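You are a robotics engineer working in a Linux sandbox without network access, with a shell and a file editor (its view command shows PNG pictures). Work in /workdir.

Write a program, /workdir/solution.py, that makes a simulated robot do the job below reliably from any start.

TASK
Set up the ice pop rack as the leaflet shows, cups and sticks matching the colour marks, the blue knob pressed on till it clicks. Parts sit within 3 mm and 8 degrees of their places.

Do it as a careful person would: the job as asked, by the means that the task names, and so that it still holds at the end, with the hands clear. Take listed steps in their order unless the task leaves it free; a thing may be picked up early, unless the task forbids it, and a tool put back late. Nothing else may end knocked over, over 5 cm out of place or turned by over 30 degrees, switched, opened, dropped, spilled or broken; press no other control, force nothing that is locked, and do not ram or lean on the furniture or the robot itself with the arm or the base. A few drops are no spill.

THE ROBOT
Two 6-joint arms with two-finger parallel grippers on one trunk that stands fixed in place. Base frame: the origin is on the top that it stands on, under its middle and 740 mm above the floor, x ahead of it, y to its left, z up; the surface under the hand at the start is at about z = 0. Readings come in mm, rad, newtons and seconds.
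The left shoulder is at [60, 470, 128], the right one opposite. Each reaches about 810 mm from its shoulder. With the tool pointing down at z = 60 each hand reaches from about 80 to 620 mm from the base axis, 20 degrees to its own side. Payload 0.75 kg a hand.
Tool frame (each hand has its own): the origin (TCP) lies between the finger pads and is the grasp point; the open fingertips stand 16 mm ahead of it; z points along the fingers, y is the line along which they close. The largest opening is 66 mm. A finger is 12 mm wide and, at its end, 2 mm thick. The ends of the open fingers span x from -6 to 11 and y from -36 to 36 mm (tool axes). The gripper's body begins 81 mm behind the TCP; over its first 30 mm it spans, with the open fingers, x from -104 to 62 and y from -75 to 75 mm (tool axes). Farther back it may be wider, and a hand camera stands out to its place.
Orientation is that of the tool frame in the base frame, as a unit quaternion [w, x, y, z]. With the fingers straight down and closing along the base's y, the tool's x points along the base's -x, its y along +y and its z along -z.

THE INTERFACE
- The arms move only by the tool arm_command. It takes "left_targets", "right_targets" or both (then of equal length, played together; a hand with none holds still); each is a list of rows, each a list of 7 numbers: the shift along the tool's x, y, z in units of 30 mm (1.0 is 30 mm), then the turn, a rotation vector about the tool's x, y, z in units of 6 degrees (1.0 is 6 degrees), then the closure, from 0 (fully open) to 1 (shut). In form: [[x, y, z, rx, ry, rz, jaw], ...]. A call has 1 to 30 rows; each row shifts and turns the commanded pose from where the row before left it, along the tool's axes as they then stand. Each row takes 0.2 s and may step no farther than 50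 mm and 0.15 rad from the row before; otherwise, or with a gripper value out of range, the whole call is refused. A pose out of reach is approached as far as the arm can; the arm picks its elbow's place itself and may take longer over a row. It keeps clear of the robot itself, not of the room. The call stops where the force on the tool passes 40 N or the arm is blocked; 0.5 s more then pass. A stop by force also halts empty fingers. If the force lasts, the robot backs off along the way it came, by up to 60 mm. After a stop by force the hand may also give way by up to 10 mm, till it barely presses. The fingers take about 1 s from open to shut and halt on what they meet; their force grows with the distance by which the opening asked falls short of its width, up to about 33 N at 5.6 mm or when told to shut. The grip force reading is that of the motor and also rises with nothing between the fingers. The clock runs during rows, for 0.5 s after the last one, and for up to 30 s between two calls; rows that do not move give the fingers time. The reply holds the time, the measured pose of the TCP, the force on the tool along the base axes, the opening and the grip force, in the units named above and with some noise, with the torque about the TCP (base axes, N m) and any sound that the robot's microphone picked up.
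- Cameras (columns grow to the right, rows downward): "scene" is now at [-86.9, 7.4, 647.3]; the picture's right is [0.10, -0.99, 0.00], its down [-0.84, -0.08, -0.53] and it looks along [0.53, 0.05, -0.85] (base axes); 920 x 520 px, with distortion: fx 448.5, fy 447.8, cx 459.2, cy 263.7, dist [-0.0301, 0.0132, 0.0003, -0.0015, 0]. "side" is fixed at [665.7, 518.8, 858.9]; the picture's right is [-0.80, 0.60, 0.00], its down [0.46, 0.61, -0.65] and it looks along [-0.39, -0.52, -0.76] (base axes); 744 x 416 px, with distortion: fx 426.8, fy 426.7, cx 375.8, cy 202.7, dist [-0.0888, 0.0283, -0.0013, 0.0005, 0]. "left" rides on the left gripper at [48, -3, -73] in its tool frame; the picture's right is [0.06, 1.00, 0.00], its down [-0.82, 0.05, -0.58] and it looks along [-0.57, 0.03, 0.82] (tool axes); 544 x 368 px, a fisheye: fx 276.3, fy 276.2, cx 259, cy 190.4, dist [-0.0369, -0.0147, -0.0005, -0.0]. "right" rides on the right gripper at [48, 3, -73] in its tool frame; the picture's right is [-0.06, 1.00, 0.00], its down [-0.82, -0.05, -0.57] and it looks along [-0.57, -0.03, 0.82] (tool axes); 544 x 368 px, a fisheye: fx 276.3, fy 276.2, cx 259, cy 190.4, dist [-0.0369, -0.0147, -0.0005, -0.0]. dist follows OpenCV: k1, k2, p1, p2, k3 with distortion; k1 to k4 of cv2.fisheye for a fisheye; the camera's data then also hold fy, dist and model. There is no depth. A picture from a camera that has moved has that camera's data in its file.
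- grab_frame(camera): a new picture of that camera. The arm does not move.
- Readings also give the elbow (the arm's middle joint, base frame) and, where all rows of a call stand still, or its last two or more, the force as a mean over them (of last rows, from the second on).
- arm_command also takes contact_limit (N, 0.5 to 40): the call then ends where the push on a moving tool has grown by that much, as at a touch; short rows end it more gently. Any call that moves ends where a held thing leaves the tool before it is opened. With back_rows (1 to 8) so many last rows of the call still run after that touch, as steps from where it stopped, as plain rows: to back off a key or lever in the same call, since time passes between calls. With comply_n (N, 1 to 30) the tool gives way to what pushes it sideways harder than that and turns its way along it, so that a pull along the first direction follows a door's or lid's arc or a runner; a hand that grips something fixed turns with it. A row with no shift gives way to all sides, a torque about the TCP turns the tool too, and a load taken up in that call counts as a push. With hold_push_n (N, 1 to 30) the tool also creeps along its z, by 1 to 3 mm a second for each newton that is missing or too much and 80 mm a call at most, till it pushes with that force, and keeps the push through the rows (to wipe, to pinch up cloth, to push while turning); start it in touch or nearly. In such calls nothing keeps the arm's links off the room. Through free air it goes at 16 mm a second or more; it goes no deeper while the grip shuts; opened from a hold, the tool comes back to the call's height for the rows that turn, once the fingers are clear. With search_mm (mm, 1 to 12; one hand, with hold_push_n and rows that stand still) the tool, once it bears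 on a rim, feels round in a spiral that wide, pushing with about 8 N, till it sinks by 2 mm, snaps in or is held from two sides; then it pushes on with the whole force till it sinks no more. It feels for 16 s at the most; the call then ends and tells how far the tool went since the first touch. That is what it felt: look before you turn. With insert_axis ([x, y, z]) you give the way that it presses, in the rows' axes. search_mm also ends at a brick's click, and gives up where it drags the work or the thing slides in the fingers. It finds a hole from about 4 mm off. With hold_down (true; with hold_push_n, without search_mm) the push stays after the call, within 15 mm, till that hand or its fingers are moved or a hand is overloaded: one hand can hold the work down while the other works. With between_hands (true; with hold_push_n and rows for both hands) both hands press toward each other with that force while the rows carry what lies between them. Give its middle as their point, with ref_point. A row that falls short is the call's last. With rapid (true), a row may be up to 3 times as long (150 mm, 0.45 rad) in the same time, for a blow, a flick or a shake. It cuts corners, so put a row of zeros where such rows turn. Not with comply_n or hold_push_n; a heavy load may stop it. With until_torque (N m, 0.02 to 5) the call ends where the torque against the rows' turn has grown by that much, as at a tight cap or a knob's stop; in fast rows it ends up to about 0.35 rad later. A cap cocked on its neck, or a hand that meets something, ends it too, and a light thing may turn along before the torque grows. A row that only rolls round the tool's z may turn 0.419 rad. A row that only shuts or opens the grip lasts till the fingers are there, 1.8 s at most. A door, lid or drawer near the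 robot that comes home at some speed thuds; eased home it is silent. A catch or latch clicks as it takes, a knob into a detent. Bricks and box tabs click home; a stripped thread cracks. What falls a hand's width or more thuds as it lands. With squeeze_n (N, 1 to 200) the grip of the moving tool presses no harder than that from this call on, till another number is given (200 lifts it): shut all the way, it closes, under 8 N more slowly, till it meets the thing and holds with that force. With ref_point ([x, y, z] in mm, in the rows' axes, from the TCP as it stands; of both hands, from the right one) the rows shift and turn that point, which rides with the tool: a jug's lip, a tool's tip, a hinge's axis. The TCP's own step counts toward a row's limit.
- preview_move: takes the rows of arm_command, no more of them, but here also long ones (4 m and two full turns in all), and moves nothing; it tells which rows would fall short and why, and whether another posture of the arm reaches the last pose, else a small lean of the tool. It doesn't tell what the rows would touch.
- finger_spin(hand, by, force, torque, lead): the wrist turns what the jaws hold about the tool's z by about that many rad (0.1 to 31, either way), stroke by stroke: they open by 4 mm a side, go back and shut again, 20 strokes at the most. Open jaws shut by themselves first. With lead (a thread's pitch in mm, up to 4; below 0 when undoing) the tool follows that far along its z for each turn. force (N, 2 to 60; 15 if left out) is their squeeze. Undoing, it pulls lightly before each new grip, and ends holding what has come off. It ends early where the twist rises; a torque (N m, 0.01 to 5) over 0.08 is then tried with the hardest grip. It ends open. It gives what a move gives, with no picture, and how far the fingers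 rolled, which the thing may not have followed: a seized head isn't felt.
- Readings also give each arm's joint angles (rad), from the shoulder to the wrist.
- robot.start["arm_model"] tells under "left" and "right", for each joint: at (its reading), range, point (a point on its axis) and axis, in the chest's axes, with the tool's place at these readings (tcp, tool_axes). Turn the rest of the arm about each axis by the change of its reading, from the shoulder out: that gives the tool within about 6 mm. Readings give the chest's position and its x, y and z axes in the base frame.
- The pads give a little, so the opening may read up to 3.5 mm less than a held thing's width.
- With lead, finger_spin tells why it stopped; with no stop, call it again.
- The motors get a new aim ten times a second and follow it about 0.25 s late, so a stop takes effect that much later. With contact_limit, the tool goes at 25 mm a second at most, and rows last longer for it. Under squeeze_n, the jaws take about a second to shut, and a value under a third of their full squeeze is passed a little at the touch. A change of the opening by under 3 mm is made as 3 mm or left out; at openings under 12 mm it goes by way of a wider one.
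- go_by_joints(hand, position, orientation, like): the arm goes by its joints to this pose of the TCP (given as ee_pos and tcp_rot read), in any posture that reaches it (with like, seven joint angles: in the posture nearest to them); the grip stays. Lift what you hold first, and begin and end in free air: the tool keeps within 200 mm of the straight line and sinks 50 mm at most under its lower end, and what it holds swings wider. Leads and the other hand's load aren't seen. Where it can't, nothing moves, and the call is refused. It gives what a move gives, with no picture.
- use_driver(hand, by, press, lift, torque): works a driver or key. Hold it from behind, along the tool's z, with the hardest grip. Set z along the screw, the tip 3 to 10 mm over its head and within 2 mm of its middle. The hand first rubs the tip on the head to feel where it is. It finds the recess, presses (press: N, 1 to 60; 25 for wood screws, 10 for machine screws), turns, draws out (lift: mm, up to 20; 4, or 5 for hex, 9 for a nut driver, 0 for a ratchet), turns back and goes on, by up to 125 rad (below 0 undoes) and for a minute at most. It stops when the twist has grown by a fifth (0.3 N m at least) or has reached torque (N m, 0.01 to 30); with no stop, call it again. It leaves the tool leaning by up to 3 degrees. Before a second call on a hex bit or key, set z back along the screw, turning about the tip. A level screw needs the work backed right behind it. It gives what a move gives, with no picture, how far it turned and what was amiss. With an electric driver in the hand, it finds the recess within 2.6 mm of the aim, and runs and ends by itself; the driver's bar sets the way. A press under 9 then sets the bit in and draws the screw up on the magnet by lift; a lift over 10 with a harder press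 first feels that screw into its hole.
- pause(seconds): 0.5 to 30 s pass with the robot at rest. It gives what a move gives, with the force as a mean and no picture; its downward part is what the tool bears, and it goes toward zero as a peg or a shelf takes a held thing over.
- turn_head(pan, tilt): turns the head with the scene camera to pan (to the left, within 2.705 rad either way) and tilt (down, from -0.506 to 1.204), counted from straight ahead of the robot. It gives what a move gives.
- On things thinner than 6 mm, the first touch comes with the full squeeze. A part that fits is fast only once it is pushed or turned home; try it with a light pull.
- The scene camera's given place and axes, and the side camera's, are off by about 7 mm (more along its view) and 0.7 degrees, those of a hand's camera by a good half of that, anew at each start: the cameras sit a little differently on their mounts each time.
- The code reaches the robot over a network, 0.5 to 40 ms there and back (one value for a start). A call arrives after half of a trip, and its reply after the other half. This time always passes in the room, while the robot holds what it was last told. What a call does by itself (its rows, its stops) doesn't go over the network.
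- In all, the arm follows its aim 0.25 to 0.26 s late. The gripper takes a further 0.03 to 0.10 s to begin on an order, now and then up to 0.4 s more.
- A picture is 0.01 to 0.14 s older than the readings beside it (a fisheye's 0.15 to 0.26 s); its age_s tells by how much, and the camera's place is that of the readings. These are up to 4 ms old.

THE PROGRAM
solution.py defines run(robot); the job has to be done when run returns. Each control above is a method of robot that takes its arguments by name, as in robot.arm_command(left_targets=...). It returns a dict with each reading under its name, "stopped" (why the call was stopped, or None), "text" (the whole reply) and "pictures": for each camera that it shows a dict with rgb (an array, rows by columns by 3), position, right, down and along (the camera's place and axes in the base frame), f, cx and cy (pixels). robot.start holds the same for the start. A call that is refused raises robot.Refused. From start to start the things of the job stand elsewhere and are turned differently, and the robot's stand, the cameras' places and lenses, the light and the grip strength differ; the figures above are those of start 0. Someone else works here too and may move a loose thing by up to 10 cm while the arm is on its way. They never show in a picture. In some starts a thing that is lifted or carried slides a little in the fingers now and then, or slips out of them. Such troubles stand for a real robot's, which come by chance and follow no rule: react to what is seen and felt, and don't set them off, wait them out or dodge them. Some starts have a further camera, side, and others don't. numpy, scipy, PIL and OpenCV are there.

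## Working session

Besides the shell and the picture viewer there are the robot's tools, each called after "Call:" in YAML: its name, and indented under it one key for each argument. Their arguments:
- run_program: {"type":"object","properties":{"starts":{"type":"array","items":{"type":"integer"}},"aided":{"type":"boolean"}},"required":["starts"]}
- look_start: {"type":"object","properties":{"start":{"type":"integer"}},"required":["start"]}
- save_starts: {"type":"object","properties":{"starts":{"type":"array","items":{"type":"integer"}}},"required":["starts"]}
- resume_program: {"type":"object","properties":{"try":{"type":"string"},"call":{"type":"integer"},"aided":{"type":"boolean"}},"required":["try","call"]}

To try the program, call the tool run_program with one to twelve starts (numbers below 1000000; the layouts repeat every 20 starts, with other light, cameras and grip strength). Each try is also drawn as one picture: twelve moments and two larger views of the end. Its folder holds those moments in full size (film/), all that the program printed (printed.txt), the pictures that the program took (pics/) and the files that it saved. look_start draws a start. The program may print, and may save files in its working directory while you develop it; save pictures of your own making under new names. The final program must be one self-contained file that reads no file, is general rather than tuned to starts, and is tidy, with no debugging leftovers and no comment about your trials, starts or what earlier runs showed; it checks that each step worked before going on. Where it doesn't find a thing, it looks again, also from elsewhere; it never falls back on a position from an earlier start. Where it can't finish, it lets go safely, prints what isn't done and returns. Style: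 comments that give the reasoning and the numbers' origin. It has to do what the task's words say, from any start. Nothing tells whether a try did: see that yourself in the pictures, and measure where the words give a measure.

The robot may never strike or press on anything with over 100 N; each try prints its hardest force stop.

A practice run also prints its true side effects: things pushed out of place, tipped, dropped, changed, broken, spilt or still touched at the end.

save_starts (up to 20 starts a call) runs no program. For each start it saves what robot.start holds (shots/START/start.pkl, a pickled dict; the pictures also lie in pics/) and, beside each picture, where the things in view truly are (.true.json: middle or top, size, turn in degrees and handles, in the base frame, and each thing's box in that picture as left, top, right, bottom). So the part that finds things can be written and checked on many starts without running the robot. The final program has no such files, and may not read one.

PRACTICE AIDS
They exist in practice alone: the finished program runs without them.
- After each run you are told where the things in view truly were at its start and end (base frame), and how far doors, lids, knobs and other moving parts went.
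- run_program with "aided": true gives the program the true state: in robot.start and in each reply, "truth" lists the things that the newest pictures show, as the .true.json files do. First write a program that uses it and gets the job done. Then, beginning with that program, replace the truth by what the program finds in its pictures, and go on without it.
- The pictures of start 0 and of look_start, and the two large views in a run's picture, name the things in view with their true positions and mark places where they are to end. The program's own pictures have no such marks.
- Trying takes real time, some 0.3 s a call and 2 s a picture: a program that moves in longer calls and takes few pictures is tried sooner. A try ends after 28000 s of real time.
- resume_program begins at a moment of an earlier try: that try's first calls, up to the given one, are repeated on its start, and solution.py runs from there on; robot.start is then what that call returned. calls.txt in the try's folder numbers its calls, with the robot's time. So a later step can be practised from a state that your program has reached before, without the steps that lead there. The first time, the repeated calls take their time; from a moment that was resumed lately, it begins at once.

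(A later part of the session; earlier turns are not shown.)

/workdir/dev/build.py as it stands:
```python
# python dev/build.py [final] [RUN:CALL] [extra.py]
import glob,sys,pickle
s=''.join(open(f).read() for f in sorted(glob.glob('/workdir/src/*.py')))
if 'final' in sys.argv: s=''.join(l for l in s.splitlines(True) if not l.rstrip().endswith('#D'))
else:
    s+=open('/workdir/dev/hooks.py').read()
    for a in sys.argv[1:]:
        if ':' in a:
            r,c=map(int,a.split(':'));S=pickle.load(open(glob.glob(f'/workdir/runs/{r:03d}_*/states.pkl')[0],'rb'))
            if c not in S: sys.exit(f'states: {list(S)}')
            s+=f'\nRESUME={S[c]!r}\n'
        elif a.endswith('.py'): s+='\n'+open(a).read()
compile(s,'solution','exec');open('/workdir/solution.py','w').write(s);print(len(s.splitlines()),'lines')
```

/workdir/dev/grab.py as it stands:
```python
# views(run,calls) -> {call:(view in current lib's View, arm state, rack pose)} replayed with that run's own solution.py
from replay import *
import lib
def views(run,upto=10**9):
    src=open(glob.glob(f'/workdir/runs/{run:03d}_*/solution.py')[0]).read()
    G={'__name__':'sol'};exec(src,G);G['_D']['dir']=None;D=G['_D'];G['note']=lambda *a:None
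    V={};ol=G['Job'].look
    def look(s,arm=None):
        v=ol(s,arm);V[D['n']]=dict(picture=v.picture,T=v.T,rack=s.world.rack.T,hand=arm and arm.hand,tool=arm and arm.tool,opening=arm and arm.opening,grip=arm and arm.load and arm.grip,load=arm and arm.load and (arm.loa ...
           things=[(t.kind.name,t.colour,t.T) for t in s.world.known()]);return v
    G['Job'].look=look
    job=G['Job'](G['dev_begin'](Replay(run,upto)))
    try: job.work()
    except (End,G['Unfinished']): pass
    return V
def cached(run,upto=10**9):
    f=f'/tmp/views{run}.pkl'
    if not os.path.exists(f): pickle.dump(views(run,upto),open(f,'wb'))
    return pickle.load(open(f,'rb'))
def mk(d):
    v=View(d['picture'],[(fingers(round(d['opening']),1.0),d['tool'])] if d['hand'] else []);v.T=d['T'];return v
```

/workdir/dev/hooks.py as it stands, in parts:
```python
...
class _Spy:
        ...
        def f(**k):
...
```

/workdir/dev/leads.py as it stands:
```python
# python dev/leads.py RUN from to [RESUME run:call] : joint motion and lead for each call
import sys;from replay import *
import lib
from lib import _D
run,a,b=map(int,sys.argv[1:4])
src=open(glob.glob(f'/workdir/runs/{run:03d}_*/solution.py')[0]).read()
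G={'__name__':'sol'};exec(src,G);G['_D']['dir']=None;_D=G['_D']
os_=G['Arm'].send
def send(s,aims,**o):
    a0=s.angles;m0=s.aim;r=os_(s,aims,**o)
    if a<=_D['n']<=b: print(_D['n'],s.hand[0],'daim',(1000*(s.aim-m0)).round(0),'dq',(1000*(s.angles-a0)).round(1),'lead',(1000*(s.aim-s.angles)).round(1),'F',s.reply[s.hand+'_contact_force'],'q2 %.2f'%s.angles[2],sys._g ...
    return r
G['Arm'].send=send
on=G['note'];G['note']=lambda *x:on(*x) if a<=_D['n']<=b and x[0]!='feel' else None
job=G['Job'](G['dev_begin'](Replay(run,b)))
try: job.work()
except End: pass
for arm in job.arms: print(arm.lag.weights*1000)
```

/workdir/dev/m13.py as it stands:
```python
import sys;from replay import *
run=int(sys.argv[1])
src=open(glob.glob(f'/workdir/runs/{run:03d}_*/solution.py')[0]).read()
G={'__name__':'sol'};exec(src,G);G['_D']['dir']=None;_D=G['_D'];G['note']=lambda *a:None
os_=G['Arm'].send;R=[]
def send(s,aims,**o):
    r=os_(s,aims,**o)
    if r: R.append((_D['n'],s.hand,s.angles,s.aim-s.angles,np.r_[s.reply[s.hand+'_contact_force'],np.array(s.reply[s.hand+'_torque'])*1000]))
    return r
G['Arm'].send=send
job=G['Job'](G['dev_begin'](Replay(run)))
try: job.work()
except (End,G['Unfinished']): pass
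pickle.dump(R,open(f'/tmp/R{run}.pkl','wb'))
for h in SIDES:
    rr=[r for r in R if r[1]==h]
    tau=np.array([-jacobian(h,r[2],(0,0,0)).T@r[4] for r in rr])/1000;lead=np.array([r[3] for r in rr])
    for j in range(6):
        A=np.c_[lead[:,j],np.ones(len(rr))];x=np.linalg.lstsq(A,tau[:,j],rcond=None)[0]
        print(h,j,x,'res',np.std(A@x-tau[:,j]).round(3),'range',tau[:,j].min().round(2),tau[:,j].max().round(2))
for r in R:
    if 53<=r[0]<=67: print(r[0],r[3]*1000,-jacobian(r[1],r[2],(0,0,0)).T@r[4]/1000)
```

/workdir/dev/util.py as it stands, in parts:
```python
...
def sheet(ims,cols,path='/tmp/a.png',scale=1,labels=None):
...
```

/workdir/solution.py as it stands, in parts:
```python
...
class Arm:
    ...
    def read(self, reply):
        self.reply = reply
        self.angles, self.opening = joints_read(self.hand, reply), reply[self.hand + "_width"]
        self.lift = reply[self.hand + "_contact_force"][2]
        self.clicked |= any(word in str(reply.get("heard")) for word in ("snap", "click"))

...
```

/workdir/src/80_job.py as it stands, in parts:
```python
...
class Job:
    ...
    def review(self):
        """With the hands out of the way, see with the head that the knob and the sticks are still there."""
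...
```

Call:
run_program:
  starts: [1,15]
  aided: true

```text
start 1: the program ran to its end; ended at 744 s after 583 calls; force stops 0; side effects: none; picture: runs/011_start1/film.png
truly, at the start (base frame, mm): red ice pop cup middle [209.0, 390.0, 37.0], turned 65.0 degrees; red ice pop stick middle [247.0, -370.0, 48.0], turned -123.0 degrees; yellow ice pop cup middle [124.0, 175.0, 37.0], turned 30.0 degrees; yellow ice pop stick middle [478.0, -230.0, 48.0], turned -102.0 degrees; green ice pop cup middle [305.0, 396.0, 37.0], turned -47.0 degrees; green ice pop stick middle [303.0, -283.0, 48.0], turned -123.0 degrees; yellow ice pop cup middle [169.0, 261.0, 37.0], turned 73.0 degrees; yellow ice pop stick middle [275.0, -326.0, 48.0], turned -123.0 degrees; green ice pop cup middle [129.0, 78.0, 37.0], turned -172.0 degrees; green ice pop stick middle [457.0, -331.0, 48.0], turned -102.0 degrees; red ice pop cup middle [486.0, 11.0, 37.0], turned -59.0 degrees; red ice pop stick middle [468.0, -280.0, 48.0], turned -102.0 degrees; stick guide middle [237.0, -54.0, 18.0], turned -98.0 degrees; lock knob middle [111.0, 2.0, 13.0], turned 6.0 degrees; cup rest middle [385.0, 255.0, 33.0], turned -90.0 degrees; cup rest middle [270.0, 255.0, 33.0], turned -90.0 degrees
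truly, at the end (base frame, mm): red ice pop cup middle [379.0, 59.0, 49.0], turned 90.0 degrees; red ice pop stick middle [380.0, -157.0, 80.0], turned -90.0 degrees; yellow ice pop cup middle [381.0, -83.0, 49.0], turned -90.0 degrees; yellow ice pop stick middle [381.0, 21.0, 80.0], turned -89.0 degrees; green ice pop cup middle [380.0, -19.0, 49.0], turned 90.0 degrees; green ice pop stick middle [381.0, -18.0, 80.0], turned -90.0 degrees; yellow ice pop cup middle [381.0, 20.0, 49.0], turned -90.0 degrees; yellow ice pop stick middle [380.0, -80.0, 80.0], turned -89.0 degrees; green ice pop cup middle [379.0, -121.0, 49.0], turned 90.0 degrees; green ice pop stick middle [380.0, -118.0, 80.0], turned -90.0 degrees; red ice pop cup middle [380.0, -159.0, 49.0], turned -90.0 degrees; red ice pop stick middle [381.0, 59.0, 80.0], turned -89.0 degrees; stick guide middle [381.0, -49.0, 90.0], turned -90.0 degrees; lock knob middle [380.0, -50.0, 108.0], turned -42.0 degrees; stick rest middle [273.0, -327.0, 31.0], turned -123.0 degrees; cup rest middle [270.0, 255.0, 33.0], turned -90.0 degrees
63
[548 708s] holder [ 0.76 -0.75  2.75 -0.07  0.01 -0.07] 0.90 [0.39 0.33 0.86]
[548 708s] error [-0.49 -0.04 -0.55 -1.08 -0.19  0.31]
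[548 708s] feel 0.00 0.00 13.70 [-1.2, -0.1, 2.8]
[549 709s] feel 4.00 3.78 13.70 [-0.1, -0.5, 4.8]
[550 710s] feel 8.00 6.34 13.70 [5.2, 3.0, 13.3]
[550 710s] down [-0.09 -0.37 55.3 ] [5.2, 3.0, 13.3]
[557 717s] grip [-0.18 -0.09  0.74 -0.25  1.5   0.06] 0.67 0.65
[557 717s] holder [ 0.99 -0.54  2.61 -0.05  0.02 -0.14] 0.89 [0.4  0.34 1.05]
[557 717s] error [ 0.83  1.87  1.83  1.5  -0.55  0.19]
[559 718s] grip [ 0.08  0.04 -0.3   0.11 -0.59 -0.01] 0.66 0.66
[559 718s] holder [ 0.91 -0.34  2.55 -0.08  0.    0.05] 0.90 [0.4  0.34 0.87]
[559 718s] error [-0.71 -0.43 -0.73  0.74 -0.12  0.42]
[559 718s] feel 0.00 0.00 13.80 [-9.6, -10.5, -4.0]
[560 719s] feel 4.00 3.45 13.80 [13.0, 12.5, 3.0]
[561 720s] feel 8.00 6.38 13.80 [13.0, 12.0, 4.0]
[562 721s] feel 12.00 6.48 13.80 [11.4, 11.1, 6.7]
[563 722s] feel 16.00 6.47 13.80 [10.5, 9.6, 9.3]
[563 722s] down [ 0.02  0.8  55.44] [10.5, 9.6, 9.3]
[567 725s] grip [ 0.03  0.01 -0.16  0.06 -0.31  0.02] 0.63 0.64
[567 725s] holder [ 1.02 -0.61  2.45 -0.09 -0.   -0.08] 0.87 [0.39 0.33 0.79]
[567 725s] error [-0.36 -0.31 -0.6  -0.48 -0.12  0.14]
[567 725s] feel 0.00 0.00 13.64 [-9.8, -8.4, -4.9]
[568 727s] feel 4.00 3.10 13.64 [1.4, 0.7, 6.2]
[569 728s] feel 8.00 7.32 13.64 [0.1, -0.4, 5.1]
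[570 728s] feel 12.00 11.36 13.64 [1.8, 0.4, 7.1]
[571 729s] down [ 0.62 -1.39 48.14] [1.3, 0.2, 5.4]
[571 729s] feel 0.00 0.00 40.14 [1.3, 0.2, 5.4]
[572 730s] feel 12.00 11.00 40.14 [1.5, 0.7, 5.5]
[573 731s] feel 24.00 22.81 40.14 [1.2, 0.9, 6.5]
[574 732s] feel 36.00 34.59 40.14 [1.0, 1.5, 5.2]
[575 733s] down [ 0.32 -2.16  7.36] [0.8, 0.7, 6.0]
[575 733s] feel 0.00 0.00 7.43 [0.8, 0.7, 6.0]
[576 734s] feel 4.00 2.88 7.43 [0.5, 0.5, 5.9]
[577 735s] feel 8.00 6.89 7.43 [1.3, 1.7, 5.4]
[578 736s] down [ 0.77 -1.96 -0.66] [1.5, 1.3, 8.5]
[581 740s] holder [ 0.6  -0.05  3.54 -0.02 -0.01  0.07] 0.87 [0.45 0.36 1.19]
[581 740s] share 0.86
[581 740s] check the red stick [-0.42  1.31 -2.08] 0.64 2.41 0.55
[583 744s] survey lost []
[583 744s] review the red stick [0. 0. 0.]
[583 744s] review the yellow stick [0. 0. 0.]
[583 744s] review the green stick [0. 0. 0.]
[583 744s] review the red stick [0. 0. 0.]
[583 744s] review the yellow stick [0. 0. 0.]
[583 744s] review the green stick [0. 0. 0.]
[583 744s] review the knob [ 0.88 -0.32 -0.07]
The rack is set up.
[583 744s] real 682.03 cpu 61.52 pictures 99

start 15: the program ran to its end; ended at 648 s after 416 calls; force stops 0; side effects: none; picture: runs/011_start15/film.png
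truly, at the start (base frame, mm): red ice pop cup middle [464.0, 271.0, 37.0], turned 169.0 degrees; red ice pop stick middle [311.0, -310.0, 48.0], turned -91.0 degrees; yellow ice pop cup middle [74.0, 309.0, 37.0], turned -21.0 degrees; yellow ice pop stick middle [501.0, -209.0, 48.0], turned -84.0 degrees; green ice pop cup middle [128.0, 91.0, 37.0], turned 85.0 degrees; green ice pop stick middle [313.0, -206.0, 48.0], turned -91.0 degrees; yellow ice pop cup middle [103.0, 161.0, 37.0], turned 39.0 degrees; yellow ice pop stick middle [312.0, -258.0, 48.0], turned -91.0 degrees; green ice pop cup middle [472.0, 198.0, 37.0], turned 59.0 degrees; green ice pop stick middle [511.0, -313.0, 48.0], turned -84.0 degrees; red ice pop cup middle [143.0, 256.0, 37.0], turned -96.0 degrees; red ice pop stick middle [506.0, -261.0, 48.0], turned -84.0 degrees; stick guide middle [266.0, 31.0, 18.0], turned -89.0 degrees; lock knob middle [172.0, -239.0, 13.0], turned 107.0 degrees; stick rest middle [312.0, -258.0, 31.0], turned -91.0 degrees; wooden rest middle [266.0, 31.0, 7.0], turned -89.0 degrees
truly, at the end (base frame, mm): red ice pop cup middle [380.0, 158.0, 49.0], turned 90.0 degrees; red ice pop stick middle [311.0, -310.0, 48.0], turned -91.0 degrees; yellow ice pop cup middle [380.0, 120.0, 49.0], turned -91.0 degrees; yellow ice pop stick middle [500.0, -210.0, 48.0], turned -84.0 degrees; green ice pop cup middle [380.0, -20.0, 49.0], turned 90.0 degrees; green ice pop stick middle [313.0, -206.0, 48.0], turned -91.0 degrees; yellow ice pop cup middle [380.0, 17.0, 49.0], turned -90.0 degrees; yellow ice pop stick middle [312.0, -258.0, 48.0], turned -91.0 degrees; green ice pop cup middle [380.0, 82.0, 49.0], turned 90.0 degrees; green ice pop stick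 middle [510.0, -313.0, 48.0], turned -84.0 degrees; red ice pop cup middle [381.0, -59.0, 49.0], turned 90.0 degrees; red ice pop stick middle [381.0, 17.0, 80.0], turned -90.0 degrees; stick guide middle [381.0, 50.0, 90.0], turned -90.0 degrees; lock knob middle [380.0, 50.0, 108.0], turned 83.0 degrees; cup rest middle [270.0, 355.0, 33.0], turned -90.0 degrees; cup rest middle [385.0, 355.0, 33.0], turned -90.0 degrees
376 517s] down [-1.54 -1.63  0.67] [13.5, 19.6, 4.4]
[378 520s] ===== the red stick [380.1   12.15  82.15] 108 [('left', 24, 20, 0.5)]
[381 529s] hover lost ['the red stick']
[383 534s] survey lost []
[383 534s] ===== the red stick [379.43  10.74  80.01] 108 [('left', 24, 10, 0.5)]
[385 540s] hover [379.07  39.4   96.8 ] tilt 56 true off [-1.93 22.4  16.8 ] 0
[385 540s] seen off by [-0.49 -6.08 -1.55 55.47 -0.13  0.39]
[385 540s] ===== the red stick [379.07  39.4   96.8 ] 108 [('right', 24, 30, 1.1), ('left', 24, 10, 0.4)]
[388 551s] hover [379.33  14.24  79.07] tilt 2 true off [-1.67 -2.76 -0.93] 0
[388 551s] seen off by [  0.45   4.95  -6.25 -53.27   0.83   0.88]
[388 551s] ===== the red stick [379.33  14.24  79.07] 108 [('left', 24, 20, 0.8)]
[391 562s] hover lost ['the red stick']
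[393 568s] survey lost []
[393 568s] ===== the red stick [379.47  10.72  80.01] 108 [('left', 24, 10, 0.5)]
[395 574s] hover [378.91  37.97  95.06] tilt 55 true off [-2.09 20.97 15.06] 0
[395 574s] seen off by [-0.94 -7.35 -3.07 55.11 -0.2   0.24]
[395 574s] ===== the red stick [378.91  37.97  95.06] 108 [('right', 24, 30, 1.1), ('left', 24, 10, 0.4)]
[398 586s] hover [379.55  13.84  79.92] tilt 2 true off [-1.45 -3.16 -0.08] 0
[398 586s] seen off by [  1.11   7.52  -5.7  -53.05   0.93   0.9 ]
[398 586s] ===== the red stick [379.55  13.84  79.92] 108 [('left', 24, 20, 0.6)]
[401 597s] hover lost ['the red stick']
[403 602s] survey lost []
[403 602s] ===== the red stick [379.6   10.74  80.  ] 108 [('left', 24, 10, 0.5)]
[405 608s] hover [379.31  37.5   94.78] tilt 56 true off [-1.69 20.5  14.78] 0
[405 608s] seen off by [-1.5  -8.08 -3.75 55.78 -0.81 -1.61]
[405 608s] ===== the red stick [379.31  37.5   94.78] 108 [('right', 24, 30, 1.1), ('left', 24, 10, 0.4)]
[408 620s] hover [379.56  14.45  79.37] tilt 3 true off [-1.44 -2.55 -0.63] 0
[408 620s] seen off by [  1.28   8.12  -6.53 -53.21   1.51   2.46]
[408 620s] ===== the red stick [379.56  14.45  79.37] 108 [('left', 24, 20, 0.7)]
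[411 631s] hover lost ['the red stick']
[413 636s] survey lost []
[413 636s] ===== the red stick [379.54  10.76  79.99] 108 [('left', 24, 10, 0.5)]
[415 642s] hover [378.23  32.78  99.01] tilt 65 true off [-2.77 15.78 19.01] 0
[415 642s] seen off by [ -0.49 -16.01  -5.1   63.74  11.14 -14.74]
Not finished: the stick won't stay in its place. Not in place: the red stick, the yellow stick, the green stick, the red stick, the yellow stick, the green stick.
[416 648s] real 544.94 cpu 65.68 pictures 79
```

```bash
cd /workdir
ls runs; cd dev; python sh.py 11 0 0 2>/dev/null; ls ../runs/011_start15 | tail -30; cat sh.py
```

```text
002_start0
003_start1
004_start15
005_start1
006_start1
007_start1
008_start1
009_start1
010_start1
011_start1
011_start15
v0264_aim.jpg
v0299_check.jpg
v0302_check.jpg
v0303_hover.jpg
v0305_near.jpg
v0313_aim.jpg
v0315_aim.jpg
v0317_aim.jpg
v0329_check.jpg
v0332_hover.jpg
v0334_near.jpg
v0342_aim.jpg
v0348_aim.jpg
v0353_aim.jpg
v0358_aim.jpg
v0381_hover.jpg
v0383_survey.jpg
v0385_hover.jpg
v0388_hover.jpg
v0391_hover.jpg
v0393_survey.jpg
v0395_hover.jpg
v0398_hover.jpg
v0401_hover.jpg
v0403_survey.jpg
v0405_hover.jpg
v0408_hover.jpg
v0411_hover.jpg
v0413_survey.jpg
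v0415_hover.jpg
# python dev/sh.py RUN from to [cols scale]  -> /tmp/a.png with the overlays of those calls
import sys;from util import *
run,a,b=map(int,sys.argv[1:4]);cols=int(sys.argv[4]) if len(sys.argv)>4 else 3;sc=float(sys.argv[5]) if len(sys.argv)>5 else 1.5/cols
fs=[f for f in sorted(glob.glob(f'/workdir/runs/{run:03d}_*/v*.jpg')) if a<=int(f.split('/')[-1][1:5])<=b]
sheet([cv2.resize(cv2.imread(f)[...,::-1],(1088,736)) for f in fs],cols,scale=sc,labels=[f.split('/')[-1] for f in fs])
```

View /workdir/runs/011_start1/film.png

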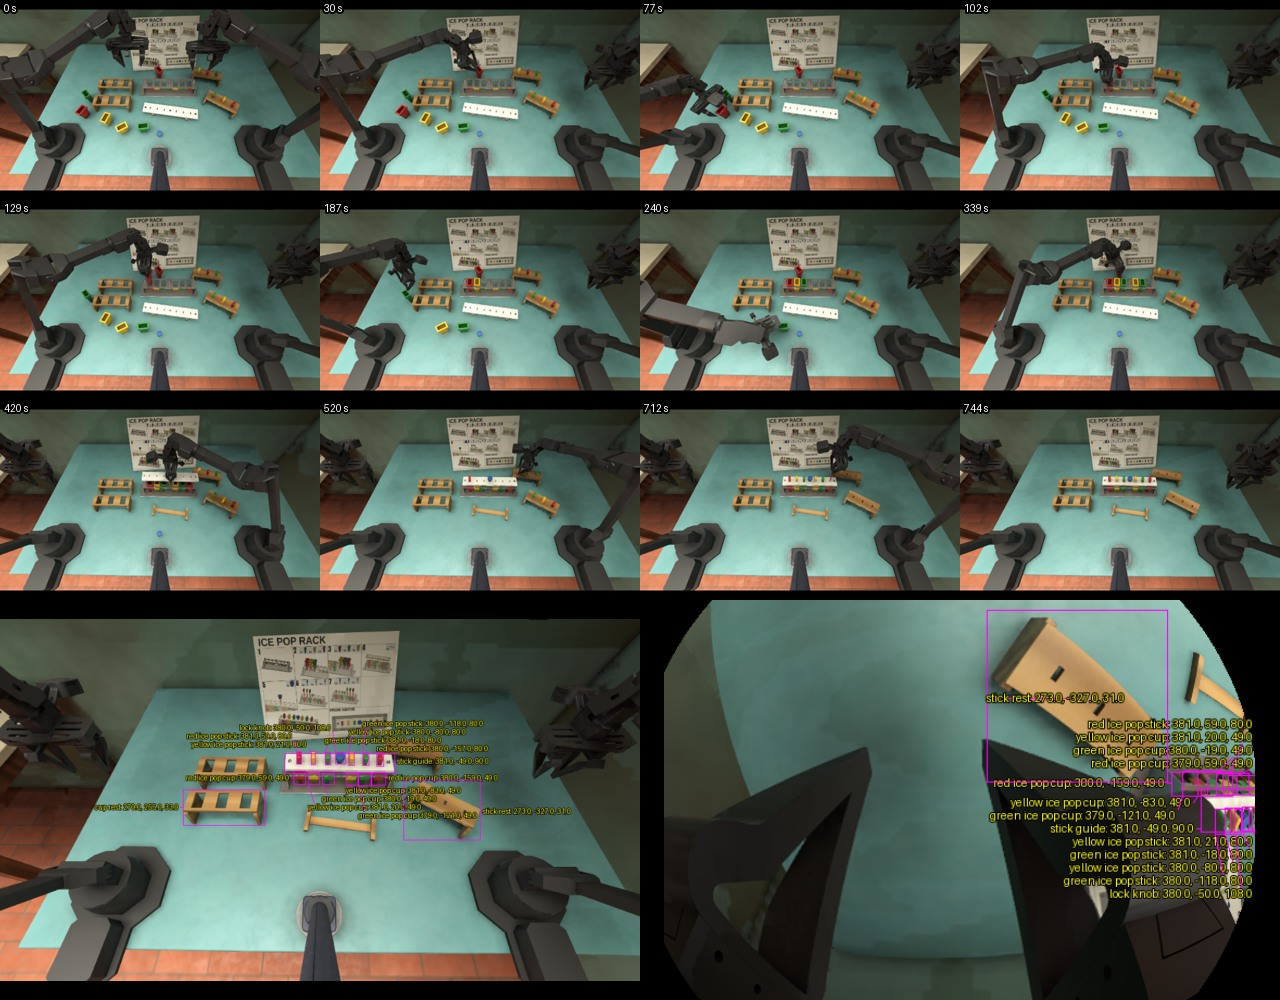

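```bash
cd /workdir/dev; cat util.py; cat > sh.py <<'EOF'
# python dev/sh.py RUN/START from to [cols scale]  -> /tmp/a.png with the overlays of those calls
import sys;from util import *
a,b=map(int,sys.argv[2:4]);cols=int(sys.argv[4]) if len(sys.argv)>4 else 3;sc=float(sys.argv[5]) if len(sys.argv)>5 else 1.5/cols
fs=[f for f in sorted(glob.glob(rundir(sys.argv[1])+'/v*.jpg')) if a<=int(f.split('/')[-1][1:5])<=b]
sheet([cv2.resize(cv2.imread(f)[...,::-1],(1088,736)) for f in fs],cols,scale=sc,labels=[f.split('/')[-1] for f in fs])
EOF
```

```text
import pickle,cv2,numpy as np,glob,json
def load(run):
    L=pickle.load(open(glob.glob(f'/workdir/runs/{run:03d}_*/log.pkl')[0],'rb'))
    for l in L:
        for p in l[2].get('pictures',{}).values():
            if p['rgb'].ndim<3: p['rgb']=cv2.imdecode(p['rgb'],1)
    return L
def shots(log):
    out=[];last=log[0][2]
    for i,(n,k,r,note) in enumerate(log):
        if 'left_ee_pos' in r: last=r
        if n=='grab_frame': out.append((k['camera'],r['pictures'][k['camera']],last,r.get('truth'),i))
    return out
def sheet(ims,cols,path='/tmp/a.png',scale=1,labels=None):
    ims=[cv2.resize(np.ascontiguousarray(i),None,fx=scale,fy=scale,interpolation=cv2.INTER_CUBIC if scale>1 else cv2.INTER_AREA) for i in ims]
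    if labels is not None:
        for i,l in zip(ims,labels): cv2.putText(i,str(l),(5,18),0,.6,(255,255,255),2)
    h=max(i.shape[0] for i in ims);w=max(i.shape[1] for i in ims)
    rows=-(-len(ims)//cols);S=np.zeros((rows*h,cols*w,3),np.uint8)
    for k,i in enumerate(ims): S[k//cols*h:k//cols*h+i.shape[0],k%cols*w:k%cols*w+i.shape[1]]=i
    cv2.imwrite(path,S[...,::-1])
```

```bash
cd /workdir; grep -v "feel" runs/011_start15/printed.txt | cut -c1-170 | sed -n '1,400p' | awk 'NR<=14 || NR>=118' | head -130
```

```text
[11 31s] mount left [ 1.52 -0.22 -4.57 -0.08 -0.15  0.1 ] [0.65 0.72 0.63 0.78 0.71 0.74]
[11 31s] rack [ 2.83 -7.41 -9.29 -4.08 -0.52 -1.27] 0.77
[11 31s] rack [-0.41  3.67  2.05  0.56  0.07  0.05] 0.78
[11 31s] rack [-1.69  0.89 -0.81  0.02  0.05 -0.02] 0.72
[18 53s] mount right [ 1.75 -2.2   3.67  0.03  0.09  0.08] [0.76 0.67 0.73 0.75 0.66 0.68]
[18 53s] rack [ 1.25 -3.24 -6.06  2.89  0.76 -1.47] 0.81
[18 53s] rack [ 0.11  0.12  2.44  0.37 -0.18 -0.13] 0.74
[18 53s] rack [ 0.32  1.1  -1.01  0.07 -0.24  0.2 ] 0.79
[18 53s] offsets [378.1   43.96] [-0.4   0.82 -0.58  0.09 -4.17 -0.73  0.98 -0.02 -0.09  0.15 -1.82  2.13 -1.54] 
 [[-0.51 -0.19 -0.63 -0.16 -0.33  0.09]
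 [ 1.99 -0.31 -0.31 -0.    1.01 -0.13]
 [-0.98  0.46  0.95  0.14 -0.23  0.31]
 [-0.57  0.51  0.76 -0.29 -0.87  0.38]
 [ 0.55  0.04 -1.8  -0.72  0.24  0.18]
[184 282s] check the green cup [ 0.01 -0.    0.74] 0.37 -0.64 0.63
[184 282s] ===== the red cup [143.43 251.93  35.06] -108 [('left', 52, -30, 2.6)]
[187 292s] hover [142.01 253.45  37.22] tilt 0 true off [-0.99 -2.55  0.22] 0
[187 292s] seen off by [-1.37  0.73  2.19  0.95  0.29 -0.09]
[189 294s] near [142.37 254.4   36.63] tilt 0 true off [-0.63 -1.6  -0.37] 0
[189 294s] seen off by [ 0.24  0.93 -0.59  0.06 -0.01  0.21]
[193 298s] at grasp [-0.23 -0.16  0.33  0.28  0.03 -0.02]
[194 299s] width 50.80 [-0.11 -0.36  0.71  0.2  -0.04 -0.05]
[198 310s] grip [-0.42  0.14 -1.41  0.31  0.57  0.22] 0.87 0.87
[198 310s] holder [ 0.05 -0.29  1.01 -0.4  -0.09  0.27] 0.88 [0.24 0.42 0.43]
[201 313s] grip [-0.04  0.01  0.08 -0.01  0.08 -0.06] 0.84 0.84
[201 313s] holder [-0.35 -0.35  0.86 -0.21 -0.26  0.03] 0.82 [0.11 0.16 0.28]
[201 313s] error [ 0.13 -0.43  1.44  0.15 -0.24 -0.09]
[205 317s] down [-0.67  1.42 53.83] [4.1, -5.2, 6.6]
[210 322s] down [-1.08  1.31  8.06] [3.3, -3.9, 7.1]
[214 326s] down [-0.63  1.03  2.24] [0.9, 1.4, 12.7]
[217 329s] holder [-0.92 -0.39  1.21 -0.07 -0.47  0.09] 0.86 [0.07 0.16 0.23]
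[217 329s] share 0.86
[217 329s] check the red cup [ 0.55 -0.36  1.25] 0.77 -1.19 1.03
[217 329s] ===== the guide [264.88  26.09  21.6 ] 0 [('left', 56, 0, 0.9)]
[220 337s] hover [263.32  26.24  19.13] tilt 0 true off [-2.68 -4.76  1.13] 0
[220 337s] seen off by [-1.55  0.12 -2.46  0.33  0.29  0.27]
[222 339s] near [263.7   26.64  19.32] tilt 1 true off [-2.3  -4.36  1.32] 0
[222 339s] seen off by [ 0.35  0.4   0.18 -0.   -0.35 -0.04]
[226 344s] at grasp [-0.05  0.37  0.27 -0.07 -0.21  0.06]
[227 345s] width 55.70 [-0.17 -0.26  1.29 -0.15 -0.13  0.05]
[231 352s] grip [-0.27  0.07 -0.38 -0.34 -0.1  -0.07] 0.77 0.77
[231 352s] holder [-0.41  0.6   0.73 -0.04 -0.27  0.07] 0.70 [0.55 0.53 1.05]
[235 357s] grip [ 0.01  0.02  0.09  0.22 -0.04  0.02] 0.84 0.84
[235 357s] holder [-0.4  -0.06  0.83  0.    0.    0.  ] 0.00 [2.5 2.5 1.5]
[235 357s] error [ 0.67  0.39  1.12  0.11 -0.24 -0.11]
[239 361s] down [ 0.98 -0.13 11.3 ] [3.0, -4.1, 5.2]
[240 362s] down [ 0.51 -0.02  7.63] [3.7, -5.6, 5.3]
[243 365s] down [ 0.75 -1.    1.66] [9.4, -13.7, 14.8]
[246 368s] holder [ 0.19 -0.45  2.19  0.18 -0.03 -0.04] 0.91 [0.11 0.15 0.44]
[246 368s] check the guide [ 0.19 -0.45  2.19] 1.17 -1.91 0.19
[246 368s] ===== the knob [ 168.3  -243.51   13.15] 0 [('right', 26, 20, 0.5)]
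[249 378s] hover [ 166.63 -242.66   13.99] tilt 1 true off [-5.37 -3.66  0.99] 0
[249 378s] seen off by [ 1.67 -0.65  0.85 -0.89  0.01 -0.  ]
[251 380s] near [ 166.35 -242.21   14.01] tilt 2 true off [-5.65 -3.21  1.01] 0
[251 380s] seen off by [ 0.3  -0.17  0.01 -1.25  0.09 -0.  ]
[255 383s] at grasp [ 1.91  1.33  1.59  0.38 -0.18 -0.13]
[258 387s] width 24.10 [ 0.27  0.14 -0.14 -0.45  0.67 -0.3 ]
[261 393s] grip [-0.32 -0.07  0.42 -0.65 -2.4   0.19] 0.62 0.62
[261 393s] holder [ 1.42 -0.51  1.99  0.2  -0.08 -0.05] 0.88 [0.39 0.2  0.66]
[264 396s] grip [-0.02  0.01  0.05 -0.02  0.06 -0.02] 0.65 0.65
[264 396s] holder [ 1.36 -0.24  1.61 -0.12 -0.11 -0.18] 0.87 [0.41 0.28 0.71]
[264 396s] error [-0.13  0.45 -0.24 -0.47 -0.06 -0.06]
[267 399s] down [ 0.63 -0.77  4.76] [-3.2, -7.8, -0.8]
[267 399s] down [ 0.63 -0.77  4.76] [-3.2, -7.8, -0.8]
[267 399s] down [ 0.63 -0.77  4.76] [-3.2, -7.8, -0.8]
[268 400s] press 6 [378.63  44.7  131.69] [10.0, 14.6, 16.6]
[269 401s] press 12 [378.51  44.53 131.54] [9.1, 12.7, 19.5]
[270 402s] press 18 [378.39  44.36 131.39] [5.5, 8.0, 22.1]
[271 402s] press 24 [378.06  44.4  131.12] [4.1, 5.7, 24.0]
[272 403s] press 30 [377.92  44.23 131.06] [3.3, 3.7, 27.1]
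[273 404s] press 36 [378.49  44.98 130.38] [4.8, 4.7, 29.6]
[274 404s] press 42 [378.35  44.92 130.22] [1.3, 1.5, 34.3]
[275 405s] press 48 [378.23  44.95 130.18] [0.9, 0.2, 39.5]
[287 418s] press 6 [378.34  44.44 142.24] [12.9, 22.3, 11.7]
[288 419s] press 12 [378.31  44.59 142.16] [11.7, 20.0, 13.3]
[289 420s] press 18 [378.07  44.53 142.08] [10.7, 19.4, 15.5]
[290 421s] press 24 [377.92  44.39 141.99] [10.3, 17.2, 17.9]
[291 421s] press 30 [377.9   44.52 141.94] [8.0, 14.0, 19.7]
[292 422s] press 36 [377.76  44.57 141.87] [5.7, 12.5, 22.0]
[293 423s] press 42 [377.92  44.82 141.69] [6.6, 10.2, 24.4]
[294 424s] press 48 [378.79  46.38 141.2 ] [6.6, 12.0, 27.9]
[295 424s] press 54 [378.67  46.61 141.26] [5.9, 9.2, 32.2]
[296 425s] press 60 [378.63  46.67 141.19] [4.3, 8.5, 37.0]
[299 427s] holder [ 1.31 -0.77  2.36  0.25  0.   -0.06] 0.90 [0.44 0.25 0.8 ]
[299 427s] share 0.50
[299 427s] CHECK FAILED
[299 427s] ===== the knob [378.99  44.05 110.67] 0 [('left', 26, 10, 0.1)]
[302 437s] holder [-0.4  -1.46  2.06  0.01 -0.04 -0.06] 0.94 [0.39 0.28 0.39]
[302 437s] share 0.76
[302 437s] CHECK FAILED
[303 437s] hover [376.69  43.96 110.8 ] tilt 0 true off [-3.31 -6.04  1.8 ] 0
[303 437s] seen off by [-1.47  1.68  0.15 -0.49  0.88 -0.  ]
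[305 439s] near [376.9   44.26 111.3 ] tilt 1 true off [-3.1  -5.74  2.3 ] 0
[305 439s] seen off by [ 0.37  0.28  0.5  -0.98  0.1  -0.  ]
[309 443s] at grasp [ 1.23  0.43  0.26 -0.01 -0.15 -0.01]
[310 444s] width 24.10 [ 0.37  0.09  1.69 -0.07  0.   -0.04]
[313 448s] grip [ 0.63  0.03 -0.66 -0.61 -2.64 -0.1 ] 0.80 0.79
[313 448s] holder [-0.69 -0.57  2.22  0.06 -0.08 -0.03] 0.93 [0.34 0.24 0.28]
[315 449s] grip [-0.    0.    0.01  0.18 -0.13 -0.06] 0.76 0.77
[315 449s] holder [-0.13 -0.45  1.9   0.33 -0.19 -0.1 ] 0.93 [0.37 0.25 0.54]
[315 449s] error [ 1.14  0.7  -0.29  0.39 -0.05  0.07]
[317 451s] grip [-0.01  0.01  0.03 -0.01  0.01 -0.08] 0.75 0.76
[317 451s] holder [-0.44 -0.46  1.9   0.28 -0.17 -0.09] 0.92 [0.37 0.29 0.52]
[317 451s] error [-0.22  0.35 -0.42  0.43 -0.04  0.4 ]
[320 454s] down [-0.33  0.79  5.  ] [3.8, -3.5, 6.8]
[320 454s] down [-0.33  0.79  5.  ] [3.8, -3.5, 6.8]
[320 454s] down [-0.33  0.79  5.  ] [3.8, -3.5, 6.8]
[321 454s] press 6 [379.27  41.84 129.75] [6.3, -8.9, 19.0]
[322 455s] press 12 [379.29  42.06 129.67] [5.9, -6.1, 22.2]
[323 456s] press 18 [379.24  42.   128.91] [2.3, -4.0, 23.3]
[324 457s] press 24 [379.16  42.24 128.81] [2.4, -2.0, 29.1]
[325 457s] SOUND ['heard: snap']
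[325 457s] press 30 [379.09  42.87 128.2 ] [2.4, -1.2, 34.8]
[329 461s] holder [-0.79 -0.54  2.47  0.14 -0.04 -0.08] 0.95 [0.37 0.25 0.31]
[329 461s] share 0.79
[329 461s] check the knob [-0.86  1.06  1.18] 0.67 -1.67 0.70
[329 461s] ===== the red stick [ 502.82 -267.4    46.6 ] 108 [('right', 24, 20, 0.5), ('left', 24, 10, 0.4)]
[332 471s] hover [ 500.46 -267.7    47.23] tilt 1 true off [-5.54 -6.7  -0.77] 0
[332 471s] seen off by [ 1.96 -0.5   0.63  0.82 -0.58  0.81]
[334 473s] near [ 500.6  -267.61   47.57] tilt 1 true off [-5.4  -6.61 -0.43] 0
[334 473s] seen off by [-0.1  -0.47  0.34  0.55  0.06  0.88]
[338 477s] at grasp [ 0.56 -0.48 -0.27  0.14  0.04  0.16]
[339 478s] width 22.90 [ 0.58 -0.81  0.65 -0.13  0.09  0.24]
[342 484s] grip [-0.23 -0.08 -0.49 -0.01 -1.58  0.12] 0.70 0.70
[342 484s] holder [ 1.29 -0.7   1.33  0.11  0.   -0.22] 0.83 [0.4  0.53 1.25]
[348 490s] grip [ 0.08 -0.03 -0.06 -0.09  0.13 -0.05] 0.70 0.71
[348 490s] holder [ 1.55 -0.5   1.53  0.28  0.08 -0.04] 0.88 [0.41 0.49 1.26]
[348 490s] error [-0.62 -0.25 -2.44  0.18  0.32 -0.36]
[353 495s] grip [-0.22 -0.05  0.58 -0.09  1.19  0.1 ] 0.70 0.70
[353 495s] holder [ 1.2  -0.64  1.36  0.15  0.08 -0.1 ] 0.87 [0.41 0.52 1.26]
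```

```bash
cd /workdir/dev; python - <<'EOF'
import re
s=open('util.py').read()
s=s.replace('''def load(run):
    L=pickle.load(open(glob.glob(f'/workdir/runs/{run:03d}_*/log.pkl')[0],'rb'))''','''def rundir(run):
    r,*s=str(run).split('/')
    return sorted(glob.glob(f'/workdir/runs/{int(r):03d}_start{s[0] if s else "*"}'))[0]
def load(run):
    L=pickle.load(open(rundir(run)+'/log.pkl','rb'))''')
open('util.py','w').write(s)
for f in ('grab.py','leads.py','m13.py'):
    s=open(f).read()
    s=s.replace("glob.glob(f'/workdir/runs/{run:03d}_*/solution.py')[0]","rundir(run)+'/solution.py'").replace("f'/tmp/views{run}.pkl'","'/tmp/views'+str(run).replace('/','_')+'.pkl'")
    s=s.replace("run,a,b=map(int,sys.argv[1:4])","run=sys.argv[1];a,b=map(int,sys.argv[2:4])").replace("run=int(sys.argv[1])","run=sys.argv[1]")
    open(f,'w').write(s)
s=open('build.py').read()
s=s.replace("r,c=map(int,a.split(':'));S=pickle.load(open(glob.glob(f'/workdir/runs/{r:03d}_*/states.pkl')[0],'rb'))","from util import rundir;r,c=a.split(':');c=int(c);S=pickle.load(open(rundir(r)+'/states.pkl','rb'))")
open('build.py','w').write(s)
EOF
python - <<'EOF'
from lib import *
L=load('11/15')
for i in list(range(262,300))+list(range(317,330)):
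    n,k,r,_=L[i];h='right' if i<300 else 'left'
    t=[(t['centre'],t['tilt'],t['foot_top_z']) for t in r.get('truth',[]) if 'knob' in t['name']]
    print(i,n[:4],r.get(h+'_ee_pos'),r.get(h+'_contact_force'),r.get(h+'_torque'),r.get(h+'_width'),r.get(h+'_finger_force'),t)
EOF
grep -n "press\|SOUND" ../runs/011_start1/printed.txt | head -30
```

```text
262 arm_ [376.6, 53.2, 151.5] [4.8, 5.2, 6.7] [-0.18, 0.25, 0.07] 24.1 33.0 [([380.0, 50.0, 126.0], 4, [112.0, 140.0])]
263 arm_ [378.0, 52.3, 149.0] [3.0, 5.6, 6.3] [-0.24, 0.13, -0.02] 24.1 33.7 [([381.0, 49.0, 123.0], 4, [109.0, 137.0])]
264 grab None None None None None [([381.0, 49.0, 123.0], 4, [109.0, 137.0])]
265 arm_ [377.8, 53.9, 144.6] [5.3, 5.3, 7.1] [-0.21, 0.21, 0.1] 24.1 33.5 [([381.0, 51.0, 119.0], 4, [105.0, 133.0])]
266 arm_ [377.5, 55.1, 141.2] [2.6, 2.3, 6.2] [-0.21, 0.21, 0.02] 24.1 32.7 [([380.0, 52.0, 116.0], 4, [102.0, 130.0])]
267 arm_ [377.6, 54.1, 136.4] [-3.2, -7.8, -0.8] [0.06, 0.09, 0.02] 24.1 33.0 [([380.0, 51.0, 111.0], 5, [97.0, 125.0])]
268 arm_ [377.5, 54.3, 134.4] [10.0, 14.6, 16.6] [-0.42, 0.32, 0.06] 24.1 32.7 [([380.0, 51.0, 109.0], 5, [95.0, 123.0])]
269 arm_ [377.4, 54.1, 134.3] [9.1, 12.7, 19.5] [-0.48, 0.31, 0.01] 24.1 33.0 [([380.0, 51.0, 109.0], 4, [95.0, 123.0])]
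270 arm_ [377.3, 53.9, 134.2] [5.5, 8.0, 22.1] [-0.67, 0.29, -0.03] 24.1 33.0 [([380.0, 51.0, 109.0], 4, [95.0, 123.0])]
271 arm_ [377.0, 53.9, 134.0] [4.1, 5.7, 24.0] [-0.75, 0.34, 0.02] 24.1 32.9 [([380.0, 51.0, 109.0], 3, [95.0, 122.0])]
272 arm_ [376.9, 53.7, 134.0] [3.3, 3.7, 27.1] [-0.81, 0.4, 0.02] 24.1 32.8 [([380.0, 51.0, 109.0], 3, [95.0, 122.0])]
273 arm_ [377.5, 54.4, 133.4] [4.8, 4.7, 29.6] [-0.77, 0.39, 0.04] 24.1 33.3 [([381.0, 51.0, 108.0], 9, [93.0, 123.0])]
274 arm_ [377.4, 54.3, 133.3] [1.3, 1.5, 34.3] [-0.92, 0.42, 0.04] 24.1 33.0 [([381.0, 51.0, 108.0], 9, [93.0, 123.0])]
275 arm_ [377.3, 54.3, 133.3] [0.9, 0.2, 39.5] [-1.0, 0.45, 0.02] 24.1 32.7 [([381.0, 51.0, 108.0], 9, [93.0, 123.0])]
276 arm_ [377.9, 55.1, 135.4] [-11.4, -19.3, -7.5] [0.52, -0.19, 0.02] 24.1 32.9 [([381.0, 51.0, 110.0], 9, [95.0, 125.0])]
277 arm_ [376.2, 53.3, 134.7] [-14.8, -22.3, -6.6] [0.15, -0.2, 0.0] 39.1 0.0 [([380.0, 50.0, 109.0], 0, [96.0, 122.0])]
278 arm_ [371.3, 41.5, 172.0] [0.1, 1.8, -7.6] [0.24, -0.14, 0.02] 39.1 0.0 [([380.0, 50.0, 109.0], 0, [96.0, 122.0])]
279 arm_ [371.4, 41.3, 173.7] [-2.2, -1.8, -7.9] [0.23, -0.15, -0.02] 0.0 25.7 [([380.0, 50.0, 109.0], 0, [96.0, 122.0])]
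280 arm_ [376.3, 54.0, 155.5] [-15.8, -26.1, -9.6] [0.25, -0.09, -0.02] 0.0 24.7 [([380.0, 50.0, 109.0], 0, [96.0, 122.0])]
281 arm_ [376.8, 54.7, 154.8] [11.2, 16.4, 2.8] [-0.27, 0.12, 0.07] 0.0 25.5 [([380.0, 50.0, 109.0], 0, [96.0, 122.0])]
282 arm_ [377.0, 55.1, 147.9] [17.8, 27.6, 5.9] [-0.25, 0.18, 0.07] 0.0 25.1 [([380.0, 50.0, 109.0], 0, [96.0, 122.0])]
283 arm_ [376.8, 54.1, 145.3] [17.9, 28.3, 5.9] [-0.27, 0.13, 0.05] 0.0 25.2 [([380.0, 49.0, 109.0], 0, [96.0, 122.0])]
284 arm_ [377.0, 54.2, 145.2] [16.7, 27.3, 6.7] [-0.3, 0.13, 0.02] 0.0 25.6 [([380.0, 50.0, 109.0], 0, [96.0, 122.0])]
285 arm_ [377.1, 54.1, 145.2] [15.5, 25.2, 8.9] [-0.28, 0.18, 0.0] 0.0 25.0 [([380.0, 50.0, 109.0], 0, [96.0, 122.0])]
286 arm_ [377.2, 54.0, 145.2] [14.7, 23.9, 9.6] [-0.3, 0.17, 0.0] 0.0 25.9 [([380.0, 50.0, 109.0], 0, [96.0, 122.0])]
287 arm_ [377.2, 54.0, 145.1] [12.9, 22.3, 11.7] [-0.32, 0.13, -0.04] 0.0 25.5 [([380.0, 50.0, 109.0], 0, [96.0, 122.0])]
288 arm_ [377.2, 54.1, 145.1] [11.7, 20.0, 13.3] [-0.38, 0.13, -0.01] 0.0 25.6 [([381.0, 50.0, 109.0], 0, [96.0, 122.0])]
289 arm_ [377.0, 54.0, 145.1] [10.7, 19.4, 15.5] [-0.37, 0.15, -0.01] 0.0 25.8 [([380.0, 50.0, 109.0], 0, [96.0, 122.0])]
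290 arm_ [376.9, 53.8, 145.1] [10.3, 17.2, 17.9] [-0.4, 0.12, 0.02] 0.0 25.1 [([380.0, 50.0, 109.0], 0, [96.0, 122.0])]
291 arm_ [376.9, 53.9, 145.1] [8.0, 14.0, 19.7] [-0.45, 0.14, -0.01] 0.0 25.4 [([380.0, 50.0, 109.0], 0, [95.0, 122.0])]
292 arm_ [376.8, 53.9, 145.1] [5.7, 12.5, 22.0] [-0.53, 0.17, 0.0] 0.0 25.8 [([380.0, 50.0, 109.0], 1, [95.0, 122.0])]
293 arm_ [377.0, 54.1, 145.0] [6.6, 10.2, 24.4] [-0.54, 0.19, -0.02] 0.0 25.4 [([381.0, 50.0, 108.0], 2, [95.0, 122.0])]
294 arm_ [377.9, 55.6, 144.6] [6.6, 12.0, 27.9] [-0.59, 0.17, -0.01] 0.0 25.1 [([381.0, 51.0, 108.0], 7, [93.0, 123.0])]
295 arm_ [377.8, 55.8, 144.7] [5.9, 9.2, 32.2] [-0.7, 0.24, 0.03] 0.0 25.2 [([381.0, 51.0, 108.0], 8, [93.0, 123.0])]
296 arm_ [377.8, 55.8, 144.7] [4.3, 8.5, 37.0] [-0.86, 0.32, 0.0] 0.0 24.8 [([381.0, 51.0, 108.0], 8, [93.0, 123.0])]
297 arm_ [375.8, 50.2, 154.7] [-14.7, -22.7, -7.1] [0.19, -0.05, 0.02] 0.0 25.8 [([380.0, 50.0, 109.0], 0, [96.0, 122.0])]
298 arm_ [371.8, 41.2, 167.6] [0.7, 2.2, -6.4] [0.25, -0.15, 0.0] 0.0 24.9 [([380.0, 50.0, 109.0], 0, [96.0, 122.0])]
299 grab None None None None None [([380.0, 50.0, 109.0], 0, [96.0, 122.0])]
317 grab None None None None None [([381.0, 48.0, 123.0], 4, [109.0, 137.0])]
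318 arm_ [383.6, 46.1, 133.0] [1.6, -3.0, 6.0] [0.1, 0.11, -0.01] 24.1 33.1 [([380.0, 48.0, 117.0], 4, [103.0, 131.0])]
319 arm_ [383.6, 46.4, 131.7] [4.1, -4.9, 8.3] [0.2, 0.23, 0.04] 24.1 32.9 [([381.0, 48.0, 116.0], 4, [101.0, 130.0])]
320 arm_ [383.4, 47.2, 126.8] [3.8, -3.5, 6.8] [0.23, 0.12, 0.01] 24.1 33.4 [([380.0, 49.0, 110.0], 5, [96.0, 125.0])]
321 arm_ [383.5, 47.4, 125.3] [6.3, -8.9, 19.0] [0.42, 0.46, 0.02] 24.1 33.6 [([381.0, 49.0, 109.0], 5, [95.0, 123.0])]
322 arm_ [383.5, 47.6, 125.2] [5.9, -6.1, 22.2] [0.41, 0.45, 0.0] 24.1 32.7 [([381.0, 49.0, 109.0], 4, [95.0, 123.0])]
323 arm_ [383.4, 47.5, 124.4] [2.3, -4.0, 23.3] [0.49, 0.49, -0.02] 24.1 32.9 [([381.0, 49.0, 108.0], 4, [94.0, 122.0])]
324 arm_ [383.3, 47.7, 124.3] [2.4, -2.0, 29.1] [0.53, 0.62, 0.04] 24.1 33.5 [([381.0, 49.0, 108.0], 3, [94.0, 122.0])]
325 arm_ [383.2, 48.3, 123.7] [2.4, -1.2, 34.8] [0.6, 0.65, -0.01] 24.1 32.8 [([381.0, 49.0, 108.0], 3, [93.0, 122.0])]
326 arm_ [383.4, 47.8, 123.8] [-11.4, 16.6, -4.0] [-0.43, -0.28, -0.07] 24.1 32.7 [([381.0, 49.0, 108.0], 3, [94.0, 122.0])]
327 arm_ [383.1, 47.7, 123.8] [-4.6, 7.1, -1.1] [-0.11, 0.01, -0.03] 39.1 0.0 [([380.0, 50.0, 108.0], 0, [95.0, 121.0])]
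328 arm_ [379.9, 51.6, 168.1] [-2.3, 1.2, -8.7] [-0.2, -0.24, -0.01] 39.1 0.2 [([380.0, 50.0, 108.0], 0, [95.0, 121.0])]
329 grab None None None None None [([380.0, 50.0, 108.0], 0, [95.0, 121.0])]
346:[320 460s] press 6 [378.49 -51.26 129.86] [3.0, 4.2, 15.2]
347:[321 460s] SOUND ['heard: snap']
348:[321 460s] press 12 [378.61 -51.55 128.68] [5.4, 4.1, 19.9]
```

```bash
cd /workdir/dev; python sh.py 11/15 381 391 3 0.55; cp /tmp/a.png /tmp/b.png; python sh.py 11/15 261 303 3 0.55
```

```text
(no output)
```

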